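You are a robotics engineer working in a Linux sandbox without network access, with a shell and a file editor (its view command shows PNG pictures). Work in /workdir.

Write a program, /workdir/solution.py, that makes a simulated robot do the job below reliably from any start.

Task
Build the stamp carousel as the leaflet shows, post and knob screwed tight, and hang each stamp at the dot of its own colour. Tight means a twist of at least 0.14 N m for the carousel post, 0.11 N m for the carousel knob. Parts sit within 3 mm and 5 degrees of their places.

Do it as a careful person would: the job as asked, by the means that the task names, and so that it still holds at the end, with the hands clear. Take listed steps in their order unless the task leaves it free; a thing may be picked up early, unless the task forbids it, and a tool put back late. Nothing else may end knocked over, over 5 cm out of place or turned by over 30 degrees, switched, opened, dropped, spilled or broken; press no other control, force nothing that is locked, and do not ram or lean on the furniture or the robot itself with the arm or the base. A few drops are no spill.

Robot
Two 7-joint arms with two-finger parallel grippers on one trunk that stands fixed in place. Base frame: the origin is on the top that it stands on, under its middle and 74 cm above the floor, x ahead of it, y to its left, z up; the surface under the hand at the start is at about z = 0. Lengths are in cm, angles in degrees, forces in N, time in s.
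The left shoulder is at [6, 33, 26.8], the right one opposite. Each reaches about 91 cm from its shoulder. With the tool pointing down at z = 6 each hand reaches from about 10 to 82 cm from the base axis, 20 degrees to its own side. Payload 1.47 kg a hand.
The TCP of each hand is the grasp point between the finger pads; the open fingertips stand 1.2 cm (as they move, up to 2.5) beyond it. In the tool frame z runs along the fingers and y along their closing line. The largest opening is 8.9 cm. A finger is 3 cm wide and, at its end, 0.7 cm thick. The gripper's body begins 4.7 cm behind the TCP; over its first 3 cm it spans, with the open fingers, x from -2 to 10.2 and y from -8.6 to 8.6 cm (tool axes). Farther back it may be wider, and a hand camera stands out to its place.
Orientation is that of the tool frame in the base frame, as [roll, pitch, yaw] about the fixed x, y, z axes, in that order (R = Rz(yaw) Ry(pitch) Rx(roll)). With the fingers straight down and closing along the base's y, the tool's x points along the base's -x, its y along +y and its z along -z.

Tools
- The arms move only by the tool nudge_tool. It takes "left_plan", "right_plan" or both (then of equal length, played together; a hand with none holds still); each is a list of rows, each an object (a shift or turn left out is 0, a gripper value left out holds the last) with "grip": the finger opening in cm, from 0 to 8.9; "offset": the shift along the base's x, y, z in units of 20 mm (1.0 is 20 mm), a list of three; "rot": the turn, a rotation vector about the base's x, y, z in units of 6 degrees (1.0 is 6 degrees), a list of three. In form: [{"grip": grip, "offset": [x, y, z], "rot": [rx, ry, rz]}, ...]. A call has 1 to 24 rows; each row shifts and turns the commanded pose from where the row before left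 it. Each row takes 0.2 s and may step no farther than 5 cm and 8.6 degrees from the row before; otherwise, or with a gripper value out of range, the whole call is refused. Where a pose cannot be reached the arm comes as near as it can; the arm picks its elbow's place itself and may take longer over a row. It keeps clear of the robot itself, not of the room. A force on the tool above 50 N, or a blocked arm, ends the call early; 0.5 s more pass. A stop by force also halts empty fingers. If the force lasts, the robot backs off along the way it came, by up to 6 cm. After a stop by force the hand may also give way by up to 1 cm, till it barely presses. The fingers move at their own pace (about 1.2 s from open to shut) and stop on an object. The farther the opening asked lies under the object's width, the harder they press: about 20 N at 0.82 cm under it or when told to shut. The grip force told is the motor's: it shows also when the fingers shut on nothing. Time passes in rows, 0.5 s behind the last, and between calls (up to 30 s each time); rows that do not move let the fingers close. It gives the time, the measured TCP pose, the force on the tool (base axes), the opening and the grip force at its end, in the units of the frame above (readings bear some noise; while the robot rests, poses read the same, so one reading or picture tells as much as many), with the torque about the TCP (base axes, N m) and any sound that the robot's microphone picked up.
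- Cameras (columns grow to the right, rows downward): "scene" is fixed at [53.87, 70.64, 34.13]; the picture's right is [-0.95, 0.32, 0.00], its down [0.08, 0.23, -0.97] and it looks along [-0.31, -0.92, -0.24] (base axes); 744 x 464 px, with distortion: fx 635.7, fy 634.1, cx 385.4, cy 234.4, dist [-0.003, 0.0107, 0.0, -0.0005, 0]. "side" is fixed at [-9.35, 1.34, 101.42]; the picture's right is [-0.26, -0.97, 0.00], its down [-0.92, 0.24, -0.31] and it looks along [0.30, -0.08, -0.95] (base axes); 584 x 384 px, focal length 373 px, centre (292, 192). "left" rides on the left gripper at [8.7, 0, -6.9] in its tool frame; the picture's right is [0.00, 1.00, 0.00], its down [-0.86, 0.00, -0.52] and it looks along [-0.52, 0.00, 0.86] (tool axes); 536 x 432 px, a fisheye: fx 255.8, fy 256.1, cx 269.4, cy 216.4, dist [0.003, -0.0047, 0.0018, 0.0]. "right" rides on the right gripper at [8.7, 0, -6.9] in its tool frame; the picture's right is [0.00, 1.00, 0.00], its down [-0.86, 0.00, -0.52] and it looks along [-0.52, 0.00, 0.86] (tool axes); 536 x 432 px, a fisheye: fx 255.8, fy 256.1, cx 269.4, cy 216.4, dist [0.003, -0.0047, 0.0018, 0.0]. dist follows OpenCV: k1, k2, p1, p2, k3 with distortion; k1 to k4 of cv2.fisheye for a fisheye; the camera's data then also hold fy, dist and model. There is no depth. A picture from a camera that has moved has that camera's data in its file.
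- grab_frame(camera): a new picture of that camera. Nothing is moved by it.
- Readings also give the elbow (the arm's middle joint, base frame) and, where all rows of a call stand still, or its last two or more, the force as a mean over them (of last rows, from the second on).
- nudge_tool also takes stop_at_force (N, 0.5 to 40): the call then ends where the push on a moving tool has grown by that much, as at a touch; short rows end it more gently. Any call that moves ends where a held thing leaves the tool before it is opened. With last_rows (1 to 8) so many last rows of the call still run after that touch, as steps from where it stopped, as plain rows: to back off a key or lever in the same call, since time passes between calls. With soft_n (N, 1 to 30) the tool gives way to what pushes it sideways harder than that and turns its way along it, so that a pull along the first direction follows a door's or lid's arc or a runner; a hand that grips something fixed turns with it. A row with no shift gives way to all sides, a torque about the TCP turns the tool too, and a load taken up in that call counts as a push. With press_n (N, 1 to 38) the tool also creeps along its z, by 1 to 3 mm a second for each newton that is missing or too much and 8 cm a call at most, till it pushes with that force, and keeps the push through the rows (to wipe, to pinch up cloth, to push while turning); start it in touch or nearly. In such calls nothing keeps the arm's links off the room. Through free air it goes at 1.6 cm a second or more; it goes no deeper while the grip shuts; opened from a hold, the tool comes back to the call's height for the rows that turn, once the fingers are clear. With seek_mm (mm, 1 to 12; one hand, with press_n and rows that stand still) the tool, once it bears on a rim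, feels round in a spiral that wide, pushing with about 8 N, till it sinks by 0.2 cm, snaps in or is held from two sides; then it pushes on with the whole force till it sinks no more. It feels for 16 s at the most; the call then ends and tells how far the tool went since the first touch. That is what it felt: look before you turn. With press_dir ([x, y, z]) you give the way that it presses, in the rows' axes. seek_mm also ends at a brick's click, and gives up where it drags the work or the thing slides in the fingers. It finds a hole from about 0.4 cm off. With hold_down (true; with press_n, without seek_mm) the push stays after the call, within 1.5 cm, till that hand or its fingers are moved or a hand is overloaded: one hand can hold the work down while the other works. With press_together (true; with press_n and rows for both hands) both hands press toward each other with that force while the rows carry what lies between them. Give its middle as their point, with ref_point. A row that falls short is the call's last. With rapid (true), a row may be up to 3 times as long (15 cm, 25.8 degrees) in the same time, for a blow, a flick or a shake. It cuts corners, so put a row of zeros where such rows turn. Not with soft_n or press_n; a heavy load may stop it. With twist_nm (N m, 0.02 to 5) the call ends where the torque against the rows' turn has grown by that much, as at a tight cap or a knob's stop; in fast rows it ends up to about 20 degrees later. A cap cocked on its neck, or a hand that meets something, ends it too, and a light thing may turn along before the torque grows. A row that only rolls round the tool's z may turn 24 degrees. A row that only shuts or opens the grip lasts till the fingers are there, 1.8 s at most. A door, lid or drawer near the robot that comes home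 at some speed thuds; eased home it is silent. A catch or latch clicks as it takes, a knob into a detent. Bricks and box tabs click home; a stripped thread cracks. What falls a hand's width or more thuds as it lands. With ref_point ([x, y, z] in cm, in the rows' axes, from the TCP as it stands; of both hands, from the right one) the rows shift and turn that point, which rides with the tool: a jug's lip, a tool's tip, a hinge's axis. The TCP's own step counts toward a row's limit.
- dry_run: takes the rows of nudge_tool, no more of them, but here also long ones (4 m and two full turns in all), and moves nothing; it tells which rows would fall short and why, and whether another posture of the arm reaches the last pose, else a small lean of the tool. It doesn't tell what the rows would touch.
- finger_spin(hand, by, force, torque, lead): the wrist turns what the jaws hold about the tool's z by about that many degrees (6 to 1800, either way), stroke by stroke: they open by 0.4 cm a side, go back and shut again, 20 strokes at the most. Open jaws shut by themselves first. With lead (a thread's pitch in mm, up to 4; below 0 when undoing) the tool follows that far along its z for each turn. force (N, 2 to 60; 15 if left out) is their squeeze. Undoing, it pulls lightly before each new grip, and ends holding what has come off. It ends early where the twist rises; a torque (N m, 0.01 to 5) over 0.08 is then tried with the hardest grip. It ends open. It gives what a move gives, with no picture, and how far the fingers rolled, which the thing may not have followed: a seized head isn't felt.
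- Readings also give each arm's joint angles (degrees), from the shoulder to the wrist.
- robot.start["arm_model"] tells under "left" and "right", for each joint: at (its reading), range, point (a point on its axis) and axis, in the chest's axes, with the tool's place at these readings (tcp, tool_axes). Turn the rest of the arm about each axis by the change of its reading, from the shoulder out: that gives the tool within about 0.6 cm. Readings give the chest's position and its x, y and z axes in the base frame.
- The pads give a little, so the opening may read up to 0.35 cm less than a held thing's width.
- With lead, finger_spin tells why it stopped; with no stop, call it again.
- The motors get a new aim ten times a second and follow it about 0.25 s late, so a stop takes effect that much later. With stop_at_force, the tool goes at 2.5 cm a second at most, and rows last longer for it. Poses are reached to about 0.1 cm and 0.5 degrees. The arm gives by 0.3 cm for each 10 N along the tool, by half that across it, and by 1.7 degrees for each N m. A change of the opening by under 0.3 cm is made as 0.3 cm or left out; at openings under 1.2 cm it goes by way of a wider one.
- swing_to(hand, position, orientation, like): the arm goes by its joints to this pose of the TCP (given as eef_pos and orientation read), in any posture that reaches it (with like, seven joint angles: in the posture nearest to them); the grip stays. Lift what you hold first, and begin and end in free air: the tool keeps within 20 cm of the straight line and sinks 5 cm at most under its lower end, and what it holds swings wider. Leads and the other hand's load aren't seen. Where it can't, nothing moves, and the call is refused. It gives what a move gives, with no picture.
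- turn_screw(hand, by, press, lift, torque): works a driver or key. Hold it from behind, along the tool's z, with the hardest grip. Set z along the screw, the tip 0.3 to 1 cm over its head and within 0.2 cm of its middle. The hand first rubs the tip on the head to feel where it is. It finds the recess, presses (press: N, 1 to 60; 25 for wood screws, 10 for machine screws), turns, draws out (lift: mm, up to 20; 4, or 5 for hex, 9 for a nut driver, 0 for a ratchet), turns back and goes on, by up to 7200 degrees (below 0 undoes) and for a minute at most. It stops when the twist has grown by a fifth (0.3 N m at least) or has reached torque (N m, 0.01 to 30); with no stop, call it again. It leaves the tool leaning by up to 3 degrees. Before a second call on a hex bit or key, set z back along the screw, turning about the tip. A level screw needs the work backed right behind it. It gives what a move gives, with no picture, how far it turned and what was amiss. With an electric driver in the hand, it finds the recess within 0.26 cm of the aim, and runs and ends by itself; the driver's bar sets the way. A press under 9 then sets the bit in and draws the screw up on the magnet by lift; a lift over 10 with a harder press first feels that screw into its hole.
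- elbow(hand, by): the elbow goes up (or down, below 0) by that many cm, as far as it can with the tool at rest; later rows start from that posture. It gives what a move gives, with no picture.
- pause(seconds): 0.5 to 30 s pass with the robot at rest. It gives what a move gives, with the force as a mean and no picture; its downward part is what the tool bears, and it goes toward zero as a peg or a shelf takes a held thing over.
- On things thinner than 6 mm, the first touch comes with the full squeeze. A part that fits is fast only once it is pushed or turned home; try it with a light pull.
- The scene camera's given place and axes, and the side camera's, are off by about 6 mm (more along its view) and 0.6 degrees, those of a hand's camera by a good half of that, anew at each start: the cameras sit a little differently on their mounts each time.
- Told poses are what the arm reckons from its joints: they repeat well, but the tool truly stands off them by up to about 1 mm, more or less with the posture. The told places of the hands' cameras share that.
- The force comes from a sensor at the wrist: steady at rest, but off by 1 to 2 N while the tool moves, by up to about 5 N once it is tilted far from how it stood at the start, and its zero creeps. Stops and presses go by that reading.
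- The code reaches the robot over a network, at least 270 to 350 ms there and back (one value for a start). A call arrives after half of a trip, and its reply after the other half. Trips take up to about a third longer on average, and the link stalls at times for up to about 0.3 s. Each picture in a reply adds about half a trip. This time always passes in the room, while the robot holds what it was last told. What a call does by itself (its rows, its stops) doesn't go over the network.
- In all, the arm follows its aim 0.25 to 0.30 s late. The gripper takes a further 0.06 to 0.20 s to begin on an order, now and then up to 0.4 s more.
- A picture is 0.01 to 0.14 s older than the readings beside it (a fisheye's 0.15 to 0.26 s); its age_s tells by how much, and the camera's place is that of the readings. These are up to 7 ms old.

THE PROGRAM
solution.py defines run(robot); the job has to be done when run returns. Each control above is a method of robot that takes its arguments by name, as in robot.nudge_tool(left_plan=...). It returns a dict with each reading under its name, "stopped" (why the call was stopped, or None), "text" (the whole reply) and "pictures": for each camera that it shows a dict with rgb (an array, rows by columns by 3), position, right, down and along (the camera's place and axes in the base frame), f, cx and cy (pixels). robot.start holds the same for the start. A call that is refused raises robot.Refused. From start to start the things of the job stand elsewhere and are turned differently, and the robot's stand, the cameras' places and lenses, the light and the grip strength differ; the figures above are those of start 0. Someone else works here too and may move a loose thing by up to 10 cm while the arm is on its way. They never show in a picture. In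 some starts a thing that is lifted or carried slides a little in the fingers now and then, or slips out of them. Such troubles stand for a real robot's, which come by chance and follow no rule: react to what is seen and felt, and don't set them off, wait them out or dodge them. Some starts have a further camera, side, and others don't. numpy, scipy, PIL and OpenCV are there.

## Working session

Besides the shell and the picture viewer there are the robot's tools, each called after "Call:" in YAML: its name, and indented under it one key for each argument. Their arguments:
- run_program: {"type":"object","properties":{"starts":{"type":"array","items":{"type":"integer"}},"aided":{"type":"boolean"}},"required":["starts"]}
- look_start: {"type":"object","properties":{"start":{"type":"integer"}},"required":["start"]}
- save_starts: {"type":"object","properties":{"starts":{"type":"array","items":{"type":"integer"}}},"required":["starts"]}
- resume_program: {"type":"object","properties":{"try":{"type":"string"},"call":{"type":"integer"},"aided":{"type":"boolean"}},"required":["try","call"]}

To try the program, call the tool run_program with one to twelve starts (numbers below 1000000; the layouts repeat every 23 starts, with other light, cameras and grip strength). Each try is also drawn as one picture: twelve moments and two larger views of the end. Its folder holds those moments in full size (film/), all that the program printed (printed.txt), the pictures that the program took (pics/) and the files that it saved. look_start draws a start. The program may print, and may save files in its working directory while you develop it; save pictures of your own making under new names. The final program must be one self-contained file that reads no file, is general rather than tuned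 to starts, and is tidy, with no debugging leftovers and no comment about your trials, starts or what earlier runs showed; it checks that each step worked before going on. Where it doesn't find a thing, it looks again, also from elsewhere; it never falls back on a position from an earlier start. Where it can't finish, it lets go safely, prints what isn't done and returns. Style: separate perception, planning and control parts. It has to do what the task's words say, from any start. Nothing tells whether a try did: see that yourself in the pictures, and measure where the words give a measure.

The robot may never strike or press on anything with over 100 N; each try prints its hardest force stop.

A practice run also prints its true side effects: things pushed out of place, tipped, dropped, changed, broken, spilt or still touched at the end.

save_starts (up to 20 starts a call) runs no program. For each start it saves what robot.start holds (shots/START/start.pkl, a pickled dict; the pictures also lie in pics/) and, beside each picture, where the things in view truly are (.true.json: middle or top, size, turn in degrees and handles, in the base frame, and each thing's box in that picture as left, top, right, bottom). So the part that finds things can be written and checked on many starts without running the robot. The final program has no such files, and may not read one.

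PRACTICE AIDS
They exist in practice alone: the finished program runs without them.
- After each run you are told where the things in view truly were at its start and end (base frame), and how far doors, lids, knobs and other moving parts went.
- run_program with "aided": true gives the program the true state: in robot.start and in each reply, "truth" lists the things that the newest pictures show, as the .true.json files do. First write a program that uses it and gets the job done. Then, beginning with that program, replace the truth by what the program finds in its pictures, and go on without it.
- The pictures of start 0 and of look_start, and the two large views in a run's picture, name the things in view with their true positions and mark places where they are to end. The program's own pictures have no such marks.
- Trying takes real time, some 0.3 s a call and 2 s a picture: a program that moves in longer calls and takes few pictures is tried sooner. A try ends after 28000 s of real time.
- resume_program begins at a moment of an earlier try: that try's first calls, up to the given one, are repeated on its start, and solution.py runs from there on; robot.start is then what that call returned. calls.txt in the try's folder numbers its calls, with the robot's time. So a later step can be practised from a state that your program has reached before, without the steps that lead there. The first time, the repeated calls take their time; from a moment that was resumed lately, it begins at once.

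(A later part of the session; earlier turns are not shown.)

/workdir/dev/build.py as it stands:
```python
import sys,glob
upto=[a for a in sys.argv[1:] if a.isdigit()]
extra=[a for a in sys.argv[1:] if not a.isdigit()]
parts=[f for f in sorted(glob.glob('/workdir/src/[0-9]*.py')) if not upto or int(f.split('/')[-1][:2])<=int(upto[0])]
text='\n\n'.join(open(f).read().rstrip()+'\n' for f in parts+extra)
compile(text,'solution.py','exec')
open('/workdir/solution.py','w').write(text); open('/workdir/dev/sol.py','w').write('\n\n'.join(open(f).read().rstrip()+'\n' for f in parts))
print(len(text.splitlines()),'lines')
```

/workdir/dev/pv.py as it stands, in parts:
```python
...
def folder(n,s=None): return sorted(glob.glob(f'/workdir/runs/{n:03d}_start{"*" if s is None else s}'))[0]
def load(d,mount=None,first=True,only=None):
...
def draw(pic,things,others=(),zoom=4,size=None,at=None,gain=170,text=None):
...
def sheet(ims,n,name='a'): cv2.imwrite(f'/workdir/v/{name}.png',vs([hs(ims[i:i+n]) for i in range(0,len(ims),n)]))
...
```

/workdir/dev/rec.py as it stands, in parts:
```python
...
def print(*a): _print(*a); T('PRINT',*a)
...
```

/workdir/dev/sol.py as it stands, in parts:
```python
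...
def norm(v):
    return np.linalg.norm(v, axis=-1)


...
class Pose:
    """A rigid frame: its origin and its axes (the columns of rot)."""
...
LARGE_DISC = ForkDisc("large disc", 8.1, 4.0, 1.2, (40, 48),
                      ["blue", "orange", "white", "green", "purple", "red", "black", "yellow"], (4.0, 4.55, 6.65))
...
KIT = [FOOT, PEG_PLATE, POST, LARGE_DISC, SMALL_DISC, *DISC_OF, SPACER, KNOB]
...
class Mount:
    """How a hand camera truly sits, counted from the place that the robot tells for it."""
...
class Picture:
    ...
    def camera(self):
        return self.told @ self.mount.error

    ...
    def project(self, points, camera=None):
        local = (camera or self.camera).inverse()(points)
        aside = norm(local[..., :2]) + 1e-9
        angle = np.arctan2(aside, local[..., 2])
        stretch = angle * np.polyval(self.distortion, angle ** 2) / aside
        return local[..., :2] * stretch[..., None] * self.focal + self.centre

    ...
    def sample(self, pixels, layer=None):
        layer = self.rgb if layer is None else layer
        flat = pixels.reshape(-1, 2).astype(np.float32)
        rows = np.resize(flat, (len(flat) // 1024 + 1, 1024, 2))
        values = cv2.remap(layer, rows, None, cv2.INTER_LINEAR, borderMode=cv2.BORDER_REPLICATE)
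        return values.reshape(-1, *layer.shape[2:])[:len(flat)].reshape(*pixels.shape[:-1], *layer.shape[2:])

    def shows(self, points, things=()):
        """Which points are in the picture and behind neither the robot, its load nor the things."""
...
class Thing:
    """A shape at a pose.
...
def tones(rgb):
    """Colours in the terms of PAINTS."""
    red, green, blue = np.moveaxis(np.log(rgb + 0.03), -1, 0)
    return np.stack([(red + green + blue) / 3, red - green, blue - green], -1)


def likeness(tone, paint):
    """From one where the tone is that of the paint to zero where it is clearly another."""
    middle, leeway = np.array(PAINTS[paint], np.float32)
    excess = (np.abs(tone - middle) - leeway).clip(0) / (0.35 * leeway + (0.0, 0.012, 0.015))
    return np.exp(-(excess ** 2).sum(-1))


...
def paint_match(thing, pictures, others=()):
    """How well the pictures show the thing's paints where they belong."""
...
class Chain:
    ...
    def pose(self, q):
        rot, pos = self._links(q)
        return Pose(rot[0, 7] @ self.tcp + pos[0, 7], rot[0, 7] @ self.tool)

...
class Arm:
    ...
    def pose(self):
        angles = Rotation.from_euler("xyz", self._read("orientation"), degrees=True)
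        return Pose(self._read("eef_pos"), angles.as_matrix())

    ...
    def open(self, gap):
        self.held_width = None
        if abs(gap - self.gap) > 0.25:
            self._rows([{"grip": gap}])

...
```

```bash
cd /workdir && cat src/54_grasp.py src/60_arm.py src/62_hand.py; cat dev/rec.py
```

```text
def tool_rotation(camera_side, lean=0.0):
    """Fingers down with the camera toward that azimuth; a positive lean lifts the camera."""
    return turn(UP, camera_side - 180) @ turn((0, 1, 0), lean) @ TOOL_DOWN


def view_options(point, distance, sides, lean):
    """Tool poses that have the point in the middle of the picture, from one of the sides or near it."""
    sight = CAMERA_AT + distance * turn((0, -1, 0), CAMERA_LEAN) @ UP
    return [(abs(aside) / 30 + abs(tip) / 15, [Pose(point - rot @ sight, rot)], None)
            for side in sides for aside in (0, -25, 25, -50, 50) for tip in (0, 15)
            for rot in [tool_rotation(side + aside, lean + tip)]]


@dataclass(frozen=True, eq=False)
class Grasp:
    """A way to hold a part: the tool's pose in the part's frame, and the part's width there."""
    pose: Pose
    width: float
    cost: float = 0.0

    @property
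    def opening(self):
        return self.width + 1.7

    def approach(self, thing):
        """Tool poses from above the neighbours, where the camera sees the thing, in to the grasp."""
        grip = thing.pose @ self.pose
        top = max(thing.pose(thing.shape.hull)[:, 2].max() + 3.5, 9.5)
        back = (top - grip((0, 0, fingertip(self.opening)))[2]) / max(-grip.axis[2], 0.3)
        return [grip.shifted(-min(back, 10.0) * grip.axis), grip]


def grasp_at(thing, handle, side, lean, cost=0.0):
    """The grasp that has the handle as low on the pads as may be; side and lean are in the part's frame."""
    rot = tool_rotation(side, lean)
    up = thing.pose.rot[2]
    pose = Pose(handle.height * UP - rot @ (-1.4 * up @ rot[:, 0], 0, PAD_DEPTH), rot)
    corners = [(x, 0, fingertip(handle.width)) for x in (-1.5, 1.5)]
    lowest = (pose if thing.stands else thing.pose @ pose)(corners)[:, 2].min()
    return Grasp(pose.shifted(max((handle.floor if thing.stands else 0.3) - lowest, 0) * up), handle.width, cost)


def grasps(thing, handle=None):
    """The ways to take a thing. One that lies is taken aslant, so that it can be stood up."""
    shape = thing.shape
    if not thing.stands:
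        return [grasp_at(thing, shape.side_handle, azimuth(thing.pose.rot[2]), lean, abs(lean + 45) / 20)
                for lean in (-45, -35, -55, -25)]
    handle, half = handle or shape.handle, 1 / 60 if shape in DISC_OF else 0
    return [grasp_at(thing, handle, side, lean, abs(lean - handle.leans[0]) / 15 + half * abs(wrap(side, 180)))
            for side in range(0, 360, 15) for lean in handle.leans]


def lifted(thing):
    """The shift that brings a thing clear of what stands about."""
    return max(8.0 - thing.pose(thing.shape.hull)[:, 2].min(), 1.0) * UP


# A route is a list of poses of the held part: the first is where it is measured, the last its place.

def stack_routes(bench, shape):
    """Down over the foot's stud or the post, from beside it so that the camera sees the tip."""
    seat = bench.seat(shape)
    places = [seat @ Pose.upright(0, 0, yaw=yaw) for yaw in ([0] if shape is SMALL_DISC else range(0, 360, 20))]
    return [[place.shifted((TIP[shape] + rise - SEAT[shape]) * UP) for rise in (3.0, 1.0)] + [place]
            for place in places]


def hanging_routes(bench, stamp):
    """Down outside the fork, in along its slot, and round so far that the two discs line up."""
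    disc, seat = DISC_OF[stamp], bench.seat(stamp)
    seat = Pose.upright(*seat.pos, seat.yaw)
    outside = seat.shifted((disc.reach - disc.seat + 1.7) * seat.rot[:, 0] + UP)
    lag = wrap(bench.seat(disc).yaw - bench.things[disc].pose.yaw) if disc is SMALL_DISC else 0.0
    place = seat.turned(turn(UP, np.clip(lag, -20, 20)), bench.things[disc].pose.pos)
    return [[outside.shifted(4.0 * UP), outside, seat.shifted(UP), place.shifted(UP), place]]


def free_spots(bench, obstacles, near, count=3):
    """Places on the table with room round them, away from the carousel and not far from the given point."""
    points = grid(np.arange(14, 47, 2.0), bench.room.walls[0].point[1] + np.arange(10, 72, 2.0)).reshape(-1, 3)
    room = np.minimum.reduce([obstacles.to_things(points + 1.5 * UP), obstacles.to_room(points) - 3,
                              obstacles.to_robot(points + 5 * UP) - 5, norm(points - bench.seat(POST).pos) - 12])
    cost, spots = np.where(room > 3.5, (8 - room).clip(0) + norm(points - near) / 25, np.inf), []
    while len(spots) < count and np.isfinite(cost).any():
        spots.append(points[cost.argmin()])
        cost[norm(points - spots[-1]) < 7] = np.inf
    return spots


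def table_routes(spots):
    return [[place.shifted(8.0 * UP), place]
            for spot in spots for yaw in range(0, 360, 30) for place in [Pose.upright(*spot, yaw)]]


def tool_path(route, hold, shape):
    """The tool's poses along a route, given the held part's pose in the tool's frame."""
    path = [pose @ hold.inverse() for pose in route]
    if shape in SEAT and route[-1].pos[2] > 1:
        path[0] = path[0].shifted(-(shape.radius + 1.0) * (shape is not SMALL_DISC) * heading(path[0].yaw))
    return path


def route_is_free(route, shape, obstacles):
    points = np.array([pose(shape.hull) for pose, _ in walk(route, 1.0)])
    return min(obstacles.to_things(points).min(), obstacles.to_room(points).min()) > 0.4


def plan_place(planner, shape, hold, routes, now, enough=4):
    """Choices for bringing a held part to its place; the tag is the number of the route."""
    return planner.choices([(0.0, tool_path(route, hold, shape), k) for k, route in enumerate(routes)], now, enough)


def plan_pick(planner, thing, routes, now):
    """Choices for taking a thing so that it can then go along one of the routes; the tag is the grasp."""
    def can_follow(grasp):
        return any(planner.tool_clearance(tool_path(route, grasp.pose.inverse(), thing.shape)) > 0 for route in routes)

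    options = [(grasp.cost, path + [path[-1].shifted(lifted(thing))], grasp)
               for grasp in grasps(thing) if can_follow(grasp) for path in [grasp.approach(thing)]]
    while options:
        choices, onward = planner.choices(options, now), {}
        for _, posture, grasp in choices:
            if grasp not in onward:
                onward[grasp] = plan_place(planner, thing.shape, grasp.pose.inverse(), routes, posture, 1)
        good = [(cost + onward[grasp][0][0], posture, grasp) for cost, posture, grasp in choices if onward[grasp]]
        if good or not choices:
            return sorted(good, key=lambda choice: choice[0])
        options = [option for option in options if option[2] not in onward]
    return []
# =============================================================================
# Control
# =============================================================================

class Dropped(Trouble):
    """The held part left the fingers."""


class Arm:
    """One arm: its latest readings, the pose that it was last told, and its plain moves."""
    ROW_SHIFT, ROW_TURN, MOST_ROWS = 2.0, 6.0, 24

    def __init__(self, robot, side):
        self.robot, self.side, self.reading = robot, side, robot.start
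        self.chain = Chain(robot.start["arm_model"][side], np.array(robot.start["chest position"], float))
        self.aim = self.pose
        self.held_width = None

    def _read(self, name):
        return np.array(self.reading[f"{self.side}_{name}"], float)

    @property
    def pose(self):
        angles = Rotation.from_euler("xyz", self._read("orientation"), degrees=True)
        return Pose(self._read("eef_pos"), angles.as_matrix())

    @property
    def joints(self):
        return self._read("joint angles")

    @property
    def gap(self):
        return round(float(self._read("finger_gap")), 1)

    @property
    def force(self):
        return self._read("contact_force")

    @property
    def moment(self):
        return self._read("moment")

    def spheres(self, hand=True):
        tool = hand_spheres(self.gap)
        links, centres = self.chain.bodies(self.joints, tool)
        links = np.column_stack([links[0], self.chain.spheres[:, 3]])
        if not hand:
            return links[self.chain.sphere_link < 6]
        return np.vstack([links, np.column_stack([centres[0], tool[:, 3]])])

    def _call(self, control, **arguments):
        """Run one control and return why it stopped, or an empty string."""
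        self.reading = getattr(self.robot, control)(**arguments)
        stopped = self.reading["stopped"] or ""
        if self.held_width and (self.gap < self.held_width - 0.6 or "left the tool" in stopped):
            self.held_width, self.aim = None, self.pose
            raise Dropped("the part slipped out of the fingers")
        return stopped

    def _rows(self, rows, **options):
        return self._call("nudge_tool", **{f"{self.side}_plan": rows}, **options)

    def swing(self, posture, splits=3):
        """Go to the posture by the joints; a swing that is refused is cut in two."""
        start, goal = self.joints, self.chain.pose(posture)
        angles = Rotation.from_matrix(goal.rot).as_euler("xyz", degrees=True)
        try:
            stopped = self._call("swing_to", hand=self.side, position=goal.pos.tolist(),
                                 orientation=angles.tolist(), like=posture.tolist())
        except self.robot.Refused as refusal:
            if not splits:
                raise Trouble(f"a swing was refused: {refusal}")
            self.swing((start + posture) / 2, splits - 1)
            return self.swing(posture, splits - 1)
        self.aim = self.pose if stopped else goal
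        if "left the tool" in stopped:
            self.swing(posture, splits)
        elif stopped:
            raise Trouble(f"a swing ended early: {stopped}")

    def move(self, goal, step=1.5, touch=None):
        """Go straight to the goal. With touch, stop at that force and tell whether it was felt."""
        start = self.aim
        shift, rotation = goal.pos - start.pos, rotvec(goal.rot @ start.rot.T)
        count = int(max(1, np.ceil(norm(shift) / step), np.ceil(norm(rotation) / self.ROW_TURN)))
        if count > self.MOST_ROWS:
            return self.move(start.toward(goal, 0.5), step, touch) or self.move(goal, step, touch)
        row = {"offset": (shift / count / self.ROW_SHIFT).tolist(), "rot": (rotation / count / self.ROW_TURN).tolist()}
        stopped = self._rows([row] * count, **({"stop_at_force": touch} if touch else {}))
        self.aim = self.pose if stopped else goal
        if "left the tool" in stopped:
            return self.move(goal, step, touch)
        if "as was asked" in stopped:
            self.aim = start.toward(goal, np.clip((self.pose.pos - start.pos) @ shift / (shift @ shift + 1e-9), 0, 1))
        elif stopped:
            raise Trouble(f"a move ended early: {stopped}")
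        return bool(stopped)

    def settle(self, goal, tolerance=0.05):
        """Go to the goal, and take out what is left between it and the tool's pose."""
        self.move(goal)
        for _ in range(2):
            if norm(goal.pos - self.pose.pos) > tolerance:
                self.move(self.aim.shifted(goal.pos - self.pose.pos))

    def seek(self, force):
        """Press down, feeling round for a hole, till the held part sinks no more."""
        self._rows([{}] * 2, press_n=force, press_dir=[0, 0, -1], seek_mm=3)
        self.aim = self.pose

    def spin(self, angle, lead, torque):
        """Screw down what stands between the fingers. Tells whether it came to its seat, and at that torque."""
        stopped = self._call("finger_spin", hand=self.side, by=angle, lead=lead, torque=torque)
        self.aim = self.pose
        return bool(stopped) or self.reading["fingers rolled"] < angle - 30, "rose to the torque" in stopped

    def open(self, gap):
        self.held_width = None
        if abs(gap - self.gap) > 0.25:
            self._rows([{"grip": gap}])

    def shut(self):
        """Shut the fingers and return the width of what they hold."""
        self._rows([{"grip": 0.0}])
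        return self.gap

    def frame(self):
        return self.robot.grab_frame(camera=self.side)["pictures"][self.side]

    def rest(self, seconds=0.5):
        self._call("pause", seconds=seconds)
class NoWay(Trouble):
    """The arm has no free way to do what is asked."""


class Missing(Trouble):
    """Something is not where it was last seen."""


class Hand:
    """An arm with its camera and what it holds, moving among the things on the bench."""

    def __init__(self, arm, other, bench):
        self.arm, self.other, self.bench = arm, other, bench
        self.mount, self.rng = Mount(), np.random.default_rng(0)
        self.load, self.way_out = None, []

    def obstacles(self, ignoring=()):
        return Obstacles(self.bench, np.vstack([fixtures(), self.other.spheres()]), ignoring)

    def planner(self, gap=None, ignoring=(), loaded=False):
        tool = hand_spheres(gap or self.arm.gap)
        if loaded and self.load:
            tool = np.vstack([tool, np.pad(self.load.pose(self.load.shape.hull), ((0, 0), (0, 1)), constant_values=0.4)])
        return Planner(self.arm.chain, self.obstacles(ignoring), tool, self.rng)

    def withdraw(self):
        """Back out of close quarters."""
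        while self.way_out:
            self.arm.move(self.way_out.pop(), step=1.0)

    def go(self, choices, gap=None):
        """Swing to the best of the choices that there is a way to, and return its tag."""
        self.withdraw()
        planner = self.planner(gap, loaded=True)
        for _, posture, tag in choices[:6]:
            way = planner.way(self.arm.joints, posture)
            if way:
                self.arm.open(gap) if gap else None
                for stop in way:
                    self.arm.swing(stop)
                return tag
        raise NoWay("the arm has no free way there")

    def look(self):
        """Take a picture; what the hand holds is measured in it."""
        self.arm.rest()
        body = np.vstack([fixtures(), self.other.spheres(), self.arm.spheres(hand=False)])
        picture = Picture(self.arm.frame(), self.arm.pose, self.arm.gap, self.mount, body)
        if self.load:
            self.load = fit_in_hand(self.load, picture)
            picture.load = [self.load.at(picture.tool @ self.load.pose)]
        return picture

    def view(self, point, distance, sides, lean=5.0):
        """Look at a point from one of the sides."""
        self.withdraw()
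        self.go(self.planner(loaded=True).choices(view_options(point, distance, sides, lean), self.arm.joints, 2))
        return self.look()

    def close_on(self, thing, grasp):
        """Go in from above and shut the fingers on the thing."""
        above, grip = grasp.approach(thing)
        self.way_out = [above]
        self.arm.move(above.toward(grip, 0.25))
        if self.arm.move(grip, step=0.5, touch=6.0):
            raise Missing(f"the fingers met something on their way to the {thing.shape.name}")
        if abs(self.arm.shut() - grasp.width) > 0.45:
            self.arm.open(grasp.opening)
            raise Missing(f"the fingers did not find the {thing.shape.name}")

    def take(self, thing, grasp, lift):
        self.close_on(thing, grasp)
        self.bench.forget(thing.shape)
        self.load, self.arm.held_width = thing.at(grasp.pose.inverse()), self.arm.gap
        self.way_out = [self.arm.aim.shifted(lift)]
        self.withdraw()

    def bring(self, pose, step=1.5, touch=None):
        """Move the held part straight to the pose; with touch, tell whether it met something."""
        return self.arm.move(pose @ self.load.pose.inverse(), step, touch)

    def held(self):
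        return self.load.at(self.arm.pose @ self.load.pose)

    def release(self, thing, mounted=False):
        """Let go of the held part, which now rests as the given thing."""
        grasp = Grasp(thing.pose.inverse() @ self.arm.aim, self.arm.gap)
        self.load, self.way_out = None, grasp.approach(thing)[:1]
        self.bench.put(thing, mounted)
        self.arm.open(grasp.opening)
import pickle, time, traceback, io
_LOG=open('trace.txt','w',buffering=1)
def T(*a): _LOG.write('[%d] '%len(REC.calls)+' '.join(str(x) for x in a)+'\n')
_print=print
def print(*a): _print(*a); T('PRINT',*a)
np.set_printoptions(precision=2,suppress=True,linewidth=200)
class Recorder:
    def __init__(s, robot):
        s._r=robot; s.start=robot.start; s.Refused=robot.Refused; s.calls=[]; s.notes=[]
    def __getattr__(s,name):
        f=getattr(s._r,name)
        def call(**kw):
            try: r=f(**kw)
            except s.Refused as e:
                s.calls.append((name,kw,{'refused':str(e)})); T('REFUSED',name,str(e)[:120]); raise
            c={k:v for k,v in r.items() if k not in('pictures','text')}; c['pictures']={k:{a:b for a,b in v.items() if a!='rgb'} for k,v in r.get('pictures',{}).items()}
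            s.calls.append((name,kw,c))
            if r.get('stopped') or r.get('heard') or name=='finger_spin' or 'seek_mm' in kw:
                T('  ~',name,'seek' if 'seek_mm' in kw else '',(r.get('stopped') or '')[-50:],'heard',r.get('heard'),r.get('right_eef_pos'),r.get('right_contact_force'),{k:v for k,v in c.items() if not k.startswith(('left_','right_','chest','pictures','stopped','truth','heard'))})
            return r
        return call
    def save(s): pickle.dump(dict(start=s.start,calls=s.calls,notes=s.notes),open('log.pkl','wb'))
def _spy(cls,name,after=None,before=None):
    f=getattr(cls,name)
    def g(self,*a,**k):
        pre=before(self,*a,**k) if before else None
        r=f(self,*a,**k)
        if after: after(self,r,pre,*a,**k)
        return r
    setattr(cls,name,g)
def _P(p): return '%s y%.1f t%.1f'%(p.pos,p.yaw,p.tilt)
def _note(kind,t): REC.notes.append((len(REC.calls),kind,t.shape.name,t.pose.pos,t.pose.rot))
def _refit(self,r,pre,shape,pics):
    t=self.things[shape]
    if len(pics)<3 or not r: T('refit',shape.name,r,'d',t.pose.pos-pre.pose.pos,'yaw %.1f tilt %.1f sup %.2f paint %.2f lab %.2f'%(wrap(t.pose.yaw-pre.pose.yaw),t.pose.tilt,t.support,paint_match(t,pics,self.others(shape)),t.label)); _note('refit',t)
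def _mounted(self,r,pre,shape,pics):
    t=self.things[shape]; d=self.seat(shape).inverse()@t.pose
    T('mounted',shape.name,r,'rel',d(shape.height/2*UP)-shape.height/2*UP,rotvec(d.rot),'sup %.2f paint %.2f'%(t.support,paint_match(t,pics,self.others(shape)))); _note('mounted',t)
_was=lambda self,shape,pics: self.things[shape]
_spy(Bench,'refit',_refit,_was); _spy(Bench,'refit_disc',_refit,_was); _spy(Bench,'refit_mounted',_mounted,_was)
_spy(Bench,'take_stock',lambda self,r,pre,*a: (T('stock: missing',[s.name for s in KIT if s not in self.things],'lying',[t.shape.name for t in self.others() if not t.stands],'changed',[(t.shape.name,_P(t.pose)) for t in self.others() if pre and (t.shape not in pre or pose_distance(t.pose,pre[t.shape].pose)>.5)],'leaflet %.1f'%self.room.leaflet.point[0]),[_note('stock',t) for t in self.others()]),lambda self,*a: dict(self.things))
def _looked(self,pic,pre):
    if self.load:
        d=self.load.pose@pre.pose.inverse(); g=np.array([0,0,PAD_DEPTH])
        T('inhand',self.load.shape.name,'d',d(g)-g,rotvec(d.rot),'sup %.2f'%self.load.support); _note('hand',pic.load[0])
_spy(Hand,'look',_looked,lambda self: self.load)
_spy(Hand,'take',None,lambda self,t,g,l: T('take',t.shape.name,_P(t.pose),'side %.0f lean %.0f'%(g.pose.yaw,np.degrees(np.arcsin(g.pose.rot[2,0])))))
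_spy(Hand,'release',None,lambda self,t,mounted=False: T('release',t.shape.name,'off',self.held().pose.pos-t.pose.pos,'F',self.arm.force))
_spy(Builder,'lower',lambda self,r,pre,stop: T('lower %.2f'%(r-SEAT[self.hand.load.shape]),'xy',(self.hand.held().pose.pos-self.bench.seat(self.hand.load.shape).pos)[:2],'F',self.arm.force,'M',self.arm.moment))
def _state(b): return dict(bench=b.bench,mount=b.hand.mount,load=b.hand.load,way_out=b.hand.way_out,tight=b.tight,stale=b.stale,aim=b.arm.aim,held=b.arm.held_width)
def _attempt(self,what,*a):
    T('=====',what,'cpu %.0f clock %s'%(time.process_time(),self.arm.reading.get('clock')))
    st=_state(self); st['bench']=dict(vars(self.bench)); st['mount']=self.hand.mount.error
    for k in('mount','aim'): st[k]=(st[k].pos,st[k].rot)
    b=st['bench']; st['bench']=dict(things={s.name:(t.pose.pos,t.pose.rot,t.label) for s,t in b['things'].items()},mounted=[s.name for s in b['mounted']],walls=[(w.point,w.facing) for w in b['room'].walls],leaflet=(b['room'].leaflet.point,b['room'].leaflet.facing),clutter=b['clutter'] and vars(b['clutter']))
    st['load']=st['load'] and (st['load'].shape.name,st['load'].pose.pos,st['load'].pose.rot); st['way_out']=[(p.pos,p.rot) for p in st['way_out']]; st['tight']=[s.name for s in st['tight']]
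    REC.notes.append((len(REC.calls),'state',what,st))
_spy(Builder,'attempt',None,_attempt)
_mv=Arm.move
def _move(self,goal,step=1.5,touch=None):
    r=_mv(self,goal,step,touch)
    if any(f.name=='wrench' for f in traceback.extract_stack()[-2:]): T('  wrench M',self.moment,'F',self.force)
    return r
Arm.move=_move
_run=run
def run(robot):
    global REC
    REC=r=Recorder(robot); t=time.process_time()
    try: _run(r)
    finally: r.save(); print('cpu %.0f s, calls %d'%(time.process_time()-t,len(r.calls)))
```

```bash
cd /workdir && cat src/12_robot.py src/52_world.py src/20_camera.py; cat dev/pv.py; ls runs/020_start2 runs/020_start2/pics | head -30
```

```text
# Capsules round the links of the left arm, from its shoulder with all joints
# at zero: link, two ends, radius. The right arm is its mirror image.
LINK_CAPSULES = [
    (0, (0, 0, -25), (0, 0, -11), 4.8), (1, (0, 0, -10), (0, 3, -1), 4.9),
    (2, (0, -7, 0), (0, -7, 11.5), 4.9), (2, (0, -3.5, 11.5), (0, 0, 11.5), 4.8),
    (2, (0, 0, 15), (0, 0, 19), 4.8), (3, (1, 0, 22), (5.25, -2.5, 29.3), 4.7),
    (4, (5.25, 7, 29.3), (-2.5, 7, 38.5), 4.7), (4, (-2.5, 3.5, 38.5), (-2.5, 0, 38.5), 4.7),
    (4, (-2.5, 0, 42), (-2.5, 0, 49), 4.7), (5, (-2.5, 1, 51), (-2.5, 6, 62), 3.9),
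    (6, (-2.5, 5, 63.5), (-2.5, -2, 63.5), 4.3), (6, (-6.3, 0, 63.5), (-10.1, 0, 63.5), 4.3),
    (6, (-10.1, 0, 67), (-10.1, 0, 70.5), 4.4)]
MAST_CAPSULES = [((0, 0, 1), (0, 0, 4.5), 5.0), ((0, 0, 11), (-19, 0, 85), 2.3),
                 *(((5.2, y, 10.4), (-8, y, 10.4), 1.5) for y in (-2, 0, 2))]
HEADROOM = 75.0
TOOL_DOWN = np.diag([-1.0, 1.0, -1.0])
CAMERA_AT = np.array([8.7, 0.0, -6.9])
CAMERA_LEAN = 31.0
PAD_DEPTH = 1.75
HAND_PLAN = Pose(np.zeros(3), np.roll(np.eye(3), 1, 0))


def fixtures():
    """Spheres round the camera mast and the flanges of the arms."""
    rims = [np.r_[(6, y, 0) + 5.3 * heading(angle), 1.3] for y in (-33, 33) for angle in range(0, 360, 24)]
    return np.vstack([rims] + [beads(*capsule, 2.0) for capsule in MAST_CAPSULES])


def beads(a, b, radius, spacing=3.0):
    """Spheres (x, y, z, radius) that fill a capsule."""
    count = int(np.ceil(norm(np.subtract(b, a)) / spacing)) + 1
    return np.column_stack([np.linspace(a, b, count), np.full(count, radius)])


def fingertip(gap):
    """How far the fingertips stand beyond the TCP at this opening."""
    return np.sqrt(5.5 ** 2 - (gap / 2 - 0.9) ** 2) - 3.0


def hand_spheres(gap):
    """Spheres round the gripper and its camera, in the tool frame."""
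    tip, half = fingertip(gap), gap / 2
    side = [(x, half + 0.4, tip - back, 0.5) for x in (-1.1, 0, 1.1) for back in (0.5, 1.6, 2.8)]
    side += [(x, half + 1.2, tip - 4.6, 1.0) for x in (-0.7, 0.7)]
    side += [(0, half + 2.7, tip - 6.1, 1.0), (0, 4.7 + 0.34 * gap, -4.5 - 0.25 * gap, 1.0),
             (0, 3.1, -6.8, 2.3), (0, 2.4, -10, 2.9), (0, 1.5, -13.3, 3.6)]
    middle = [(0, 0, -6.8, 2.3), (0, 0, -10, 2.9), (-4.4, 0, -9.8, 2.1), (-4.4, 0, -11.4, 2.1),
              (9.2, 0, -8.5, 2.1), (6.8, 0, -10.4, 1.0), (4.8, 0, -11.9, 1.0)]
    return np.vstack([side, np.multiply(side, (1, -1, 1, 1)), middle])


def placed(spheres, pose):
    return np.column_stack([pose(spheres[:, :3]), spheres[:, 3]])


@functools.lru_cache(maxsize=64)
def hand_solids(gap):
    """What the hand hides from its camera, as prisms in the frame HAND_PLAN."""
    tip, half = fingertip(gap), gap / 2 - 0.05
    finger = np.array([(half, tip + 0.1), (half, tip - 4.2), (half + 2.2, tip - 4.2), (half + 1.3, tip - 3.3),
                       (half + 1.2, tip - 1.2), (half + 0.85, tip + 0.1)])
    knuckle = np.array([(half + 0.2, tip - 4.0), (half + 0.2, tip - 6.0), (0.8, -5.5), (7.0, -7.0),
                        (5.7 + 0.36 * gap, -4.1 - 0.25 * gap), (half + 3.4, tip - 5.0), (half + 2.2, tip - 3.8)])
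    solids = [Prism("dark", rectangle(11.0, 8.0) - (0, 8.5), -2.4, 2.4)]
    for corners, depth in ((finger, 1.65), (knuckle, 1.6)):
        solids += [Prism("dark", corners * (side, 1), -depth, depth) for side in (1, -1)]
    return solids
class Obstacles:
    """Distances from points to the room, to the rest of the robot and to what stands on the table."""
    TALLEST, UNSEEN = 21.0, 19.0

    def __init__(self, bench, robot, ignoring=()):
        self.room, self.clutter = bench.room, bench.clutter
        self.barrels = barrels_of(bench.others(*ignoring))
        self.spheres = robot

    def to_room(self, points):
        return self.room.distance(points)

    def to_robot(self, points):
        return sphere_distance(points, self.spheres)

    def to_things(self, points):
        """Before the table has been surveyed, all space near it counts as taken."""
        if not self.clutter:
            return points[..., 2] - self.UNSEEN
        distance = points[..., 2] - self.TALLEST
        low = distance < 9.0
        distance[low] = np.minimum(barrel_distance(points[low], self.barrels), self.clutter.distance(points[low]) - 0.5)
        return distance


def sphere_distance(points, spheres):
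    """Distance from each point to the nearest of the spheres."""
    squared = (points ** 2).sum(-1)[..., None] - 2 * points @ spheres[:, :3].T + (spheres[:, :3] ** 2).sum(1)
    return (np.sqrt(squared.clip(0)) - spheres[:, 3]).min(-1)


class Planner:
    """Finds postures and ways for one arm among given obstacles.

    All clearances are counted beyond the margins below, so zero is just acceptable.
    """
    ROOM_MARGIN = 1.5
    ROBOT_MARGIN = 0.8
    THING_MARGIN = 0.3
    JOINT_MARGIN = 7.0

    def __init__(self, chain, obstacles, tool_spheres, rng):
        self.chain, self.obstacles, self.tool, self.rng = chain, obstacles, tool_spheres, rng

    def _outer_clearance(self, centres, radii):
        return (np.minimum.reduce([self.obstacles.to_things(centres) - self.THING_MARGIN,
                                   self.obstacles.to_room(centres) - self.ROOM_MARGIN,
                                   self.obstacles.to_robot(centres) - self.ROBOT_MARGIN]) - radii).min(-1)

    def _over_table(self, centres):
        """The fingers may come right down to the table; the rest of the hand keeps off it."""
        radii = self.tool[:, 3]
        return (centres[..., 2] - radii + np.where(radii < 0.6, 1.5, -0.5)).min(-1)

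    def tool_clearance(self, poses):
        """Clearance of the hand alone on straight moves through the poses, which needs no posture."""
        centres = np.array([pose(self.tool[:, :3]) for pose, _ in walk(poses)])
        column = self.chain.spheres[self.chain.sphere_link == 0]
        own = (sphere_distance(centres, column) - self.tool[:, 3]).min() - self.ROBOT_MARGIN
        return min(own, self._outer_clearance(centres, self.tool[:, 3]).min(), self._over_table(centres).min())

    def clearance(self, q):
        """Clearance of whole postures."""
        link, radii = self.chain.sphere_link, self.chain.spheres[:, 3]
        arm, tool = self.chain.bodies(q, self.tool)
        moving = link >= 2
        result = np.minimum.reduce([
            self._outer_clearance(arm[:, moving], radii[moving]), (arm[..., 2] - radii)[:, moving].min(1) - 1.0,
            self._outer_clearance(tool, self.tool[:, 3]), (tool[..., 2] - self.tool[:, 3]).min(1) + 0.3])
        for near, far, far_radii in ((link <= 4, tool, self.tool[:, 3]),
                                     (link <= 2, arm[:, link >= 5], radii[link >= 5])):
            a = arm[:, near]
            squared = ((a ** 2).sum(-1)[:, :, None] + (far ** 2).sum(-1)[:, None]
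                       - 2 * a @ far.transpose(0, 2, 1))
            apart = np.sqrt(squared.clip(0)) - radii[near, None] - far_radii
            result = np.minimum(result, apart.min((1, 2)) - self.ROBOT_MARGIN)
        return result

    def postures(self, poses, now, count=48):
        """Postures for poses[0] from which the tool can go straight on through the other poses.

        Returns (cost, posture) pairs, the best first.
        """
        q = np.vstack([now, self.chain.seeds(poses[0].pos, count, self.rng)])
        first, good = self.chain.solve(q, poses[0].pos, poses[0].rot)
        first = first[good & (self.chain.slack(first) > self.JOINT_MARGIN)]
        q, room, slack = first, np.full(len(first), 5.0), self.chain.slack(first)
        strain = np.zeros(len(first))
        for pose, length in walk(poses):
            if not len(q):
                return []
            before = q
            q, good = self.chain.solve(q, pose.pos, pose.rot, rounds=6)
            room = np.minimum(room, self.clearance(q))
            slack = np.minimum(slack, self.chain.slack(q))
            strain = np.maximum(strain, np.abs(q - before).max(1) / max(length, 1.0))
            good &= (room > 0) & (slack > self.JOINT_MARGIN) & (strain < 9.0)
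            first, q, room, slack, strain = (a[good] for a in (first, q, room, slack, strain))
        if not len(q):
            return []
        elbow = self.chain.bodies(first, self.tool)[0][:, self.chain.sphere_link >= 2]
        radii = self.chain.spheres[self.chain.sphere_link >= 2, 3]
        elbow_room = (np.minimum(self.obstacles.to_room(elbow), self.obstacles.to_robot(elbow)) - radii).min(1)
        cost = (joint_distance(first, now) / 150 + (6 - elbow_room).clip(0) / 2 + (25 - slack).clip(0) / 12
                + (2 - room).clip(0) / 2 + strain / 6 + (np.abs(first[:, 1]) - 55).clip(0) / 20
                + (np.abs(first[:, 4]) - 80).clip(0) / 60)
        return [(cost[i], first[i]) for i in np.argsort(cost)]

    def choices(self, options, now, enough=4):
        """Turn options (cost, poses, tag) into choices (cost, posture, tag), the best first."""
        weighed, found = [], []
        for cost, poses, tag in options:
            room = self.tool_clearance(poses)
            if room > 0:
                turning = norm(rotvec(poses[0].rot @ self.chain.pose(now).rot.T))
                weighed.append((cost + max(1.5 - room, 0) + turning / 500, cost, poses, tag))
        for _, cost, poses, tag in sorted(weighed, key=lambda option: option[0]):
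            found += [(cost + effort, posture, tag) for effort, posture in self.postures(poses, now)[:2]]
            if len(found) >= 2 * enough:
                break
        return sorted(found, key=lambda choice: choice[0])

    def _leg_is_clear(self, a, b, least):
        """Whether a swing keeps its distance; near its ends it needs no more than they have."""
        count = int(joint_distance(a, b) / 2.0) + 3
        q = np.linspace(a, b, count)
        clear = self.clearance(q)
        travelled = np.linspace(0, joint_distance(a, b), count)
        wanted = np.minimum.reduce([np.full(count, least), clear[0] - 0.2 + travelled / 12,
                                    clear[-1] - 0.2 + travelled[::-1] / 12])
        return bool((clear >= wanted).all())

    def _raised(self, q, by):
        pose = self.chain.pose(q)
        higher, good = self.chain.solve(q, pose.pos + by * UP, pose.rot)
        fits = good[0] and self.chain.slack(higher[0]) > 2 and self.clearance(higher)[0] > 0.5
        return higher[0] if fits else q

    def way(self, start, goal, least=2.0):
        """Postures to swing through from start to goal, or None."""
        for rise in (0, 6, 12, 20):
            route = [start, self._raised(start, rise), self._raised(goal, rise), goal]
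            if all(self._leg_is_clear(a, b, least) for a, b in zip(route, route[1:])):
                return self._shortened(route, least)
        trees = [[[start]], [[goal]]]
        low = np.maximum(self.chain.low + 5, np.minimum(start, goal) - 50)
        high = np.minimum(self.chain.high - 5, np.maximum(start, goal) + 50)
        samples = self.rng.uniform(low, high, (600, 7))
        for sample in samples[self.clearance(samples) > least + 1][:250]:
            joined = []
            for tree in trees:
                branch = min(tree, key=lambda branch: joint_distance(branch[-1], sample))
                reach = min(1.0, 70.0 / joint_distance(branch[-1], sample))
                for q in (sample, branch[-1] + reach / 2 * (sample - branch[-1])):
                    if self.clearance(q)[0] > least and self._leg_is_clear(branch[-1], q, least):
                        tree.append(branch + [q])
                        joined += [tree[-1]] if q is sample else []
                        break
            if len(joined) == 2:
                return self._shortened(joined[0] + joined[1][-2::-1], least)
        return None

    def _shortened(self, route, least):
        result, i = [], 0
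        while i < len(route) - 1:
            i = next(j for j in range(len(route) - 1, i, -1)
                     if j == i + 1 or self._leg_is_clear(route[i], route[j], least))
            result += self._legs(result[-1] if result else route[0], route[i])
        return result

    def _legs(self, a, b):
        """Cut a swing into legs on which the tool stays near the straight line."""
        path = np.array([self.chain.pose(q).pos for q in np.linspace(a, b, 9)])
        bow = norm(path - np.linspace(path[0], path[-1], 9)).max()
        sag = min(path[0, 2], path[-1, 2]) - path[:, 2].min()
        if bow < 13 and sag < 3:
            return [b]
        return self._legs(a, (a + b) / 2) + self._legs((a + b) / 2, b)


def joint_distance(a, b):
    return norm((a - b) * np.array([1.0, 1.0, 0.8, 0.9, 0.6, 0.6, 0.3]))


def pose_distance(a, b):
    """Length of a straight move, with six degrees counted as one centimetre."""
    return max(norm(a.pos - b.pos), norm(rotvec(a.rot @ b.rot.T)) / 6)


def walk(poses, spacing=2.5):
    """Closely spaced poses along straight moves, each with the length of its step."""
    yield poses[0], 0.0
    for a, b in zip(poses, poses[1:]):
        count = max(1, int(np.ceil(pose_distance(a, b) / spacing)))
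        for i in range(1, count + 1):
            yield a.toward(b, i / count), pose_distance(a, b) / count
# =============================================================================
# Perception
# =============================================================================

class Mount:
    """How a hand camera truly sits, counted from the place that the robot tells for it."""

    def __init__(self):
        self.error = Pose(np.zeros(3))


class Picture:
    """One picture of a hand camera, with colours scaled so that the bare table reads one."""
    FIELD = 61.0

    def __init__(self, data, tool, gap, mount, body):
        axes = np.column_stack([data["right"], data["down"], data["along"]])
        self.told = Pose(np.array(data["position"], float), Rotation.from_matrix(axes).as_matrix())
        self.tool, self.gap, self.mount, self.load = tool, gap, mount, []
        self.focal = np.array([data["f"], data.get("fy", data["f"])], float)
        self.centre = np.array([data["cx"], data["cy"]], float)
        self.distortion = np.r_[np.array(data.get("dist", np.zeros(4)), float)[::-1], 1.0]
        self.rgb = cv2.GaussianBlur(np.asarray(data["rgb"], np.float32), (0, 0), 0.7)
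        self.size = np.array(self.rgb.shape[1::-1])
        self.depth = self._robot_depth(body)
        self.rgb /= self._table_colour()

    @property
    def camera(self):
        return self.told @ self.mount.error

    def _robot_depth(self, body):
        """For each pixel, how far one sees before the robot's body is in the way."""
        depth = np.full(self.size[::-1], 1e3, np.float32)
        eye, ring = self.camera.pos, heading(np.arange(0, 360, 30))
        for *centre, radius in body[np.argsort(-norm(body[:, :3] - eye))]:
            ray = centre - eye
            if norm(ray) > radius + 1 and angle_between(ray, self.camera.axis) < 100:
                facing = Rotation.align_vectors([ray], [UP])[0].as_matrix()
                rim = centre + ring @ facing.T * radius / np.sqrt(1 - (radius / norm(ray)) ** 2)
                cv2.fillPoly(depth, [np.round(self.project(rim)).astype(np.int32)], float(norm(ray) - radius / 2))
        return depth

    def _table_colour(self):
        """The commonest light colour where the picture may show the table."""
        spots = grid(np.arange(0, 52, 1.0), np.arange(-90, 40, 1.0)).reshape(-1, 3)
        spots = spots[np.argsort(norm(spots - self.camera.pos))]
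        colours = self.sample(self.project(spots[self.shows(spots)][:2500]))
        if len(colours) < 50:
            colours = self.rgb[::8, ::8].reshape(-1, 3)
        light = colours.sum(1)
        return np.median(colours[light >= np.percentile(light, 40)], 0).clip(8)

    def project(self, points, camera=None):
        local = (camera or self.camera).inverse()(points)
        aside = norm(local[..., :2]) + 1e-9
        angle = np.arctan2(aside, local[..., 2])
        stretch = angle * np.polyval(self.distortion, angle ** 2) / aside
        return local[..., :2] * stretch[..., None] * self.focal + self.centre

    def covers(self, pixels, border=3):
        inside = ((pixels > border) & (pixels < self.size - 1 - border)).all(-1)
        return inside & (norm((pixels - self.centre) / self.focal) < np.radians(self.FIELD))

    def sample(self, pixels, layer=None):
        layer = self.rgb if layer is None else layer
        flat = pixels.reshape(-1, 2).astype(np.float32)
        rows = np.resize(flat, (len(flat) // 1024 + 1, 1024, 2))
        values = cv2.remap(layer, rows, None, cv2.INTER_LINEAR, borderMode=cv2.BORDER_REPLICATE)
        return values.reshape(-1, *layer.shape[2:])[:len(flat)].reshape(*pixels.shape[:-1], *layer.shape[2:])

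    def shows(self, points, things=()):
        """Which points are in the picture and behind neither the robot, its load nor the things."""
        eye, pixels = self.camera.pos, self.project(points)
        seen = self.covers(pixels)
        column, row = pixels[seen].astype(int).T
        seen[seen] = norm(points[seen] - eye) < self.depth[row, column]
        for solids, pose in [(hand_solids(self.gap), self.tool @ HAND_PLAN)] + [
                (thing.shape.solids, thing.pose) for thing in [*self.load, *things]]:
            local = pose.inverse()
            for solid in solids:
                seen[seen] = ~solid.hides(local(points[seen]), local(eye))
        return seen
import sys; sys.path.insert(0,'/workdir/dev')
import pickle,glob,os,time
from cam import hs,vs,truth,start
from sol import *
np.set_printoptions(precision=2,suppress=True,linewidth=200)
class Fake:
    def __init__(s,start): s.start=start
def folder(n,s=None): return sorted(glob.glob(f'/workdir/runs/{n:03d}_start{"*" if s is None else s}'))[0]
def load(d,mount=None,first=True,only=None):
    "pictures of a run; each has .call"
    L=pickle.load(open(d+'/log.pkl','rb')); S=L['start']; mount=mount or Mount()
    r,l=Arm(Fake(S),'right'),Arm(Fake(S),'left'); mast=np.vstack([beads(*c,2.0) for c in MAST_CAPSULES])
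    files=[f for f in sorted(glob.glob(d+'/pics/*_right.png'),key=lambda f:int(os.path.basename(f).split('_')[0])) if int(os.path.basename(f).split('_')[0])>0]
    out=[]; k=0
    def add(data,i):
        p=Picture(data,r.pose,r.gap,mount,np.vstack([mast,l.spheres(),r.spheres(False)])); p.call=i; out.append(p)
    if first and 'right' in S.get('pictures',{}): add(S['pictures']['right'],0)
    for i,(name,kw,c) in enumerate(L['calls'],1):
        if 'right_eef_pos' in c: r.reading=l.reading=c
        if 'right' in c.get('pictures',{}):
            if only is None or only(i): add(dict(c['pictures']['right'],rgb=cv2.imread(files[k])[...,::-1]),i)
            k+=1
    return out,L
def bgr(pic,gain=170): return np.clip(pic.rgb[...,::-1]*gain,0,255).astype(np.uint8)
def draw(pic,things,others=(),zoom=4,size=None,at=None,gain=170,text=None):
    im=bgr(pic,gain)
    tr=[Trace(t,pic,[o for o in list(things)+list(others) if o is not t],3) for t in things]
    px=np.vstack([t.pixels for t in tr]+[np.zeros((0,2))])
    if size is None: c=pic.size/2; size=pic.size
    else: c=pic.project(np.array(at,float)) if at is not None else (px.min(0)+px.max(0))/2 if len(px) else pic.size/2
    size=np.broadcast_to(size,2); o=np.round(c-size/2)
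    M=np.array([[zoom,0,-o[0]*zoom],[0,zoom,-o[1]*zoom]],float)
    im=cv2.warpAffine(im,M,tuple(int(a*zoom) for a in size),flags=cv2.INTER_CUBIC)
    for t in tr:
        if not len(t.points): continue
        off,w=t.edges(.8)
        for p,k in zip(t.pixels,w): cv2.circle(im,tuple(int(v) for v in (p-o)*zoom*8),9 if zoom>2 else 5,(0,255,0) if k>.4 else (0,0,255),-1,cv2.LINE_AA,3)
    if text is not None: cv2.putText(im,str(text),(4,16),0,.55,(0,255,255),2)
    return im
def sheet(ims,n,name='a'): cv2.imwrite(f'/workdir/v/{name}.png',vs([hs(ims[i:i+n]) for i in range(0,len(ims),n)]))
def true_things(s):
    out={}
    for n,t in truth(s).items():
        x,y,_=t['centre']; z=t['foot_top_z'][0]; c=n.split()[0]
        if 'stamp' in n: out[c]=Thing(next(x for x in DISC_OF if x.name.startswith(c)),Pose.upright(x,y,z,t['yaw']-90))
        else:
            sh={'carousel':FOOT,'spacer':SPACER,'large':LARGE_DISC,'small':SMALL_DISC}[c]; out[sh.name]=Thing(sh,Pose.upright(x,y,z,t['yaw']))
    return out
SETS=[(19,s) for s in (0,1,2,3,4,5,6,7,8,9,11)]+[(18,15),(18,18)]
def calibrated(n,s):
    m=Mount(); a,b,c=pickle.load(open('/workdir/dev/cal.pkl','rb'))[s]; m.error=Pose(a,b); P,L=load(folder(n,s),m)
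    return P,{k:Thing(t.shape,Pose(*c[k])) for k,t in true_things(s).items()}
runs/020_start2:
calls.txt
film
film.png
log.pkl
pics
printed.txt
solution.py
trace.txt

runs/020_start2/pics:
000_left.json
000_left.png
000_right.json
000_right.png
000_scene.json
000_scene.png
000_side.json
000_side.png
002_right.json
002_right.png
008_right.json
008_right.png
012_right.json
012_right.png
015_right.json
015_right.png
020_right.json
020_right.png
024_right.json
```

```bash
cd /workdir && cat >> dev/pv.py <<'E'
BY={s.name:s for s in KIT}
def state_at(L,call):
    "things known at a call (from notes)"
    things={}; mounted=set(); mount=Mount(); st=None
    for n in L['notes']:
        if n[0]>call: break
        if n[1]=='state':
            st=n[3]; things={BY[k]:Thing(BY[k],Pose(p,r),0,l) for k,(p,r,l) in st['bench']['things'].items()}; mount.error=Pose(*st['mount']); mounted={BY[k] for k in st['bench']['mounted']}
        elif n[1] in('refit','mounted','stock'): things[BY[n[2]]]=Thing(BY[n[2]],Pose(n[3],n[4]))
    return things,mounted,mount,st
def run_pics(n,s=None,calls=None):
    d=folder(n,s); L=pickle.load(open(d+'/log.pkl','rb')); mount=state_at(L,10**9)[2]
    P,L=load(d,mount,False,(lambda i:i in calls) if calls else None)
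    for p in P:
        p.load=[Thing(BY[n[2]],Pose(n[3],n[4])) for n in L['notes'] if n[0]==p.call and n[1]=='hand']
    return P,L
E
python3 dev/build.py dev/rec.py; cat > dev/t.py <<'E'
from pv import *
P,L=run_pics(20,None,[42,45,259,266])
ims=[]
for p in P:
    th,mo,_,_=state_at(L,p.call-1)
    if p.call>200:
        ims.append(draw(p,[th[LARGE_DISC]],[t for s,t in th.items() if s is not LARGE_DISC],zoom=2,size=(400,320),text=p.call))
        t=th[LARGE_DISC]; others=[t for s,t in th.items() if s is not LARGE_DISC]
        for paint,pts in t.shape.probes:
            pts=t.pose(pts); sh=p.shows(pts,others); to=tones(p.sample(p.project(pts)))
            print(p.call,paint,sh.sum(),likeness(to,paint)[sh].mean() if sh.any() else None,to[sh].mean(0) if sh.any() else None)
    else:
        ims.append(draw(p,list(th.values()),zoom=2,size=(400,320),text=p.call))
        for s,t in th.items():
            others=[x for k,x in th.items() if k is not s]
            if norm(t.middle-p.camera.pos)<32: print(p.call,s.name,round(p.shows(t.pose(s.hull),others).mean(),2),round(paint_match(t,[p],others),2))
sheet(ims,2)
E
cd dev && python3 t.py
```

```text
2126 lines
42 foot 0.25 1.08
42 orange stamp 1.0 0.25
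42 green stamp 1.0 1.04
42 purple stamp 0.61 1.08
42 red stamp 0.89 0.99
42 black stamp 1.0 1.07
42 yellow stamp 1.0 0.9
42 teal stamp 0.0 0.0
42 grey stamp 0.17 1.08
42 spacer 1.0 1.08
42 knob 1.0 0.08
45 black stamp 1.0 0.87
45 teal stamp 1.0 0.29
259 sheet 16 0.5957194537953608 [-0.02 -0.06  0.11]
259 dark 8 0.7278447169013499 [-0.64 -0.02  0.06]
259 blue 1 1.0 [-0.35 -0.22  0.68]
259 orange 1 1.0 [-0.31  0.6  -0.72]
259 white 1 1.0 [ 0.4  -0.03  0.05]
259 green 1 1.6833487188916823e-05 [-0.15 -0.48 -0.29]
259 purple 0 None None
259 red 0 None None
259 black 0 None None
259 yellow 1 0.6476255886857564 [ 0.09  0.1  -0.71]
266 sheet 20 0.6282079299178939 [-0.16  0.07 -0.02]
266 dark 7 0.8970192280360748 [-0.75 -0.03  0.06]
266 blue 0 None None
266 orange 1 1.0 [-0.6   0.66 -1.05]
266 white 1 1.0 [ 0.29 -0.02  0.03]
266 green 1 0.018155212471684043 [-0.3  -0.54 -0.34]
266 purple 1 0.08451576638397225 [-0.15  0.24  0.56]
266 red 1 0.08524312579871968 [-0.16  0.65  0.04]
266 black 1 0.04213296222155081 [-0.39 -0.    0.04]
266 yellow 1 1.0 [-0.09  0.11 -0.96]
```

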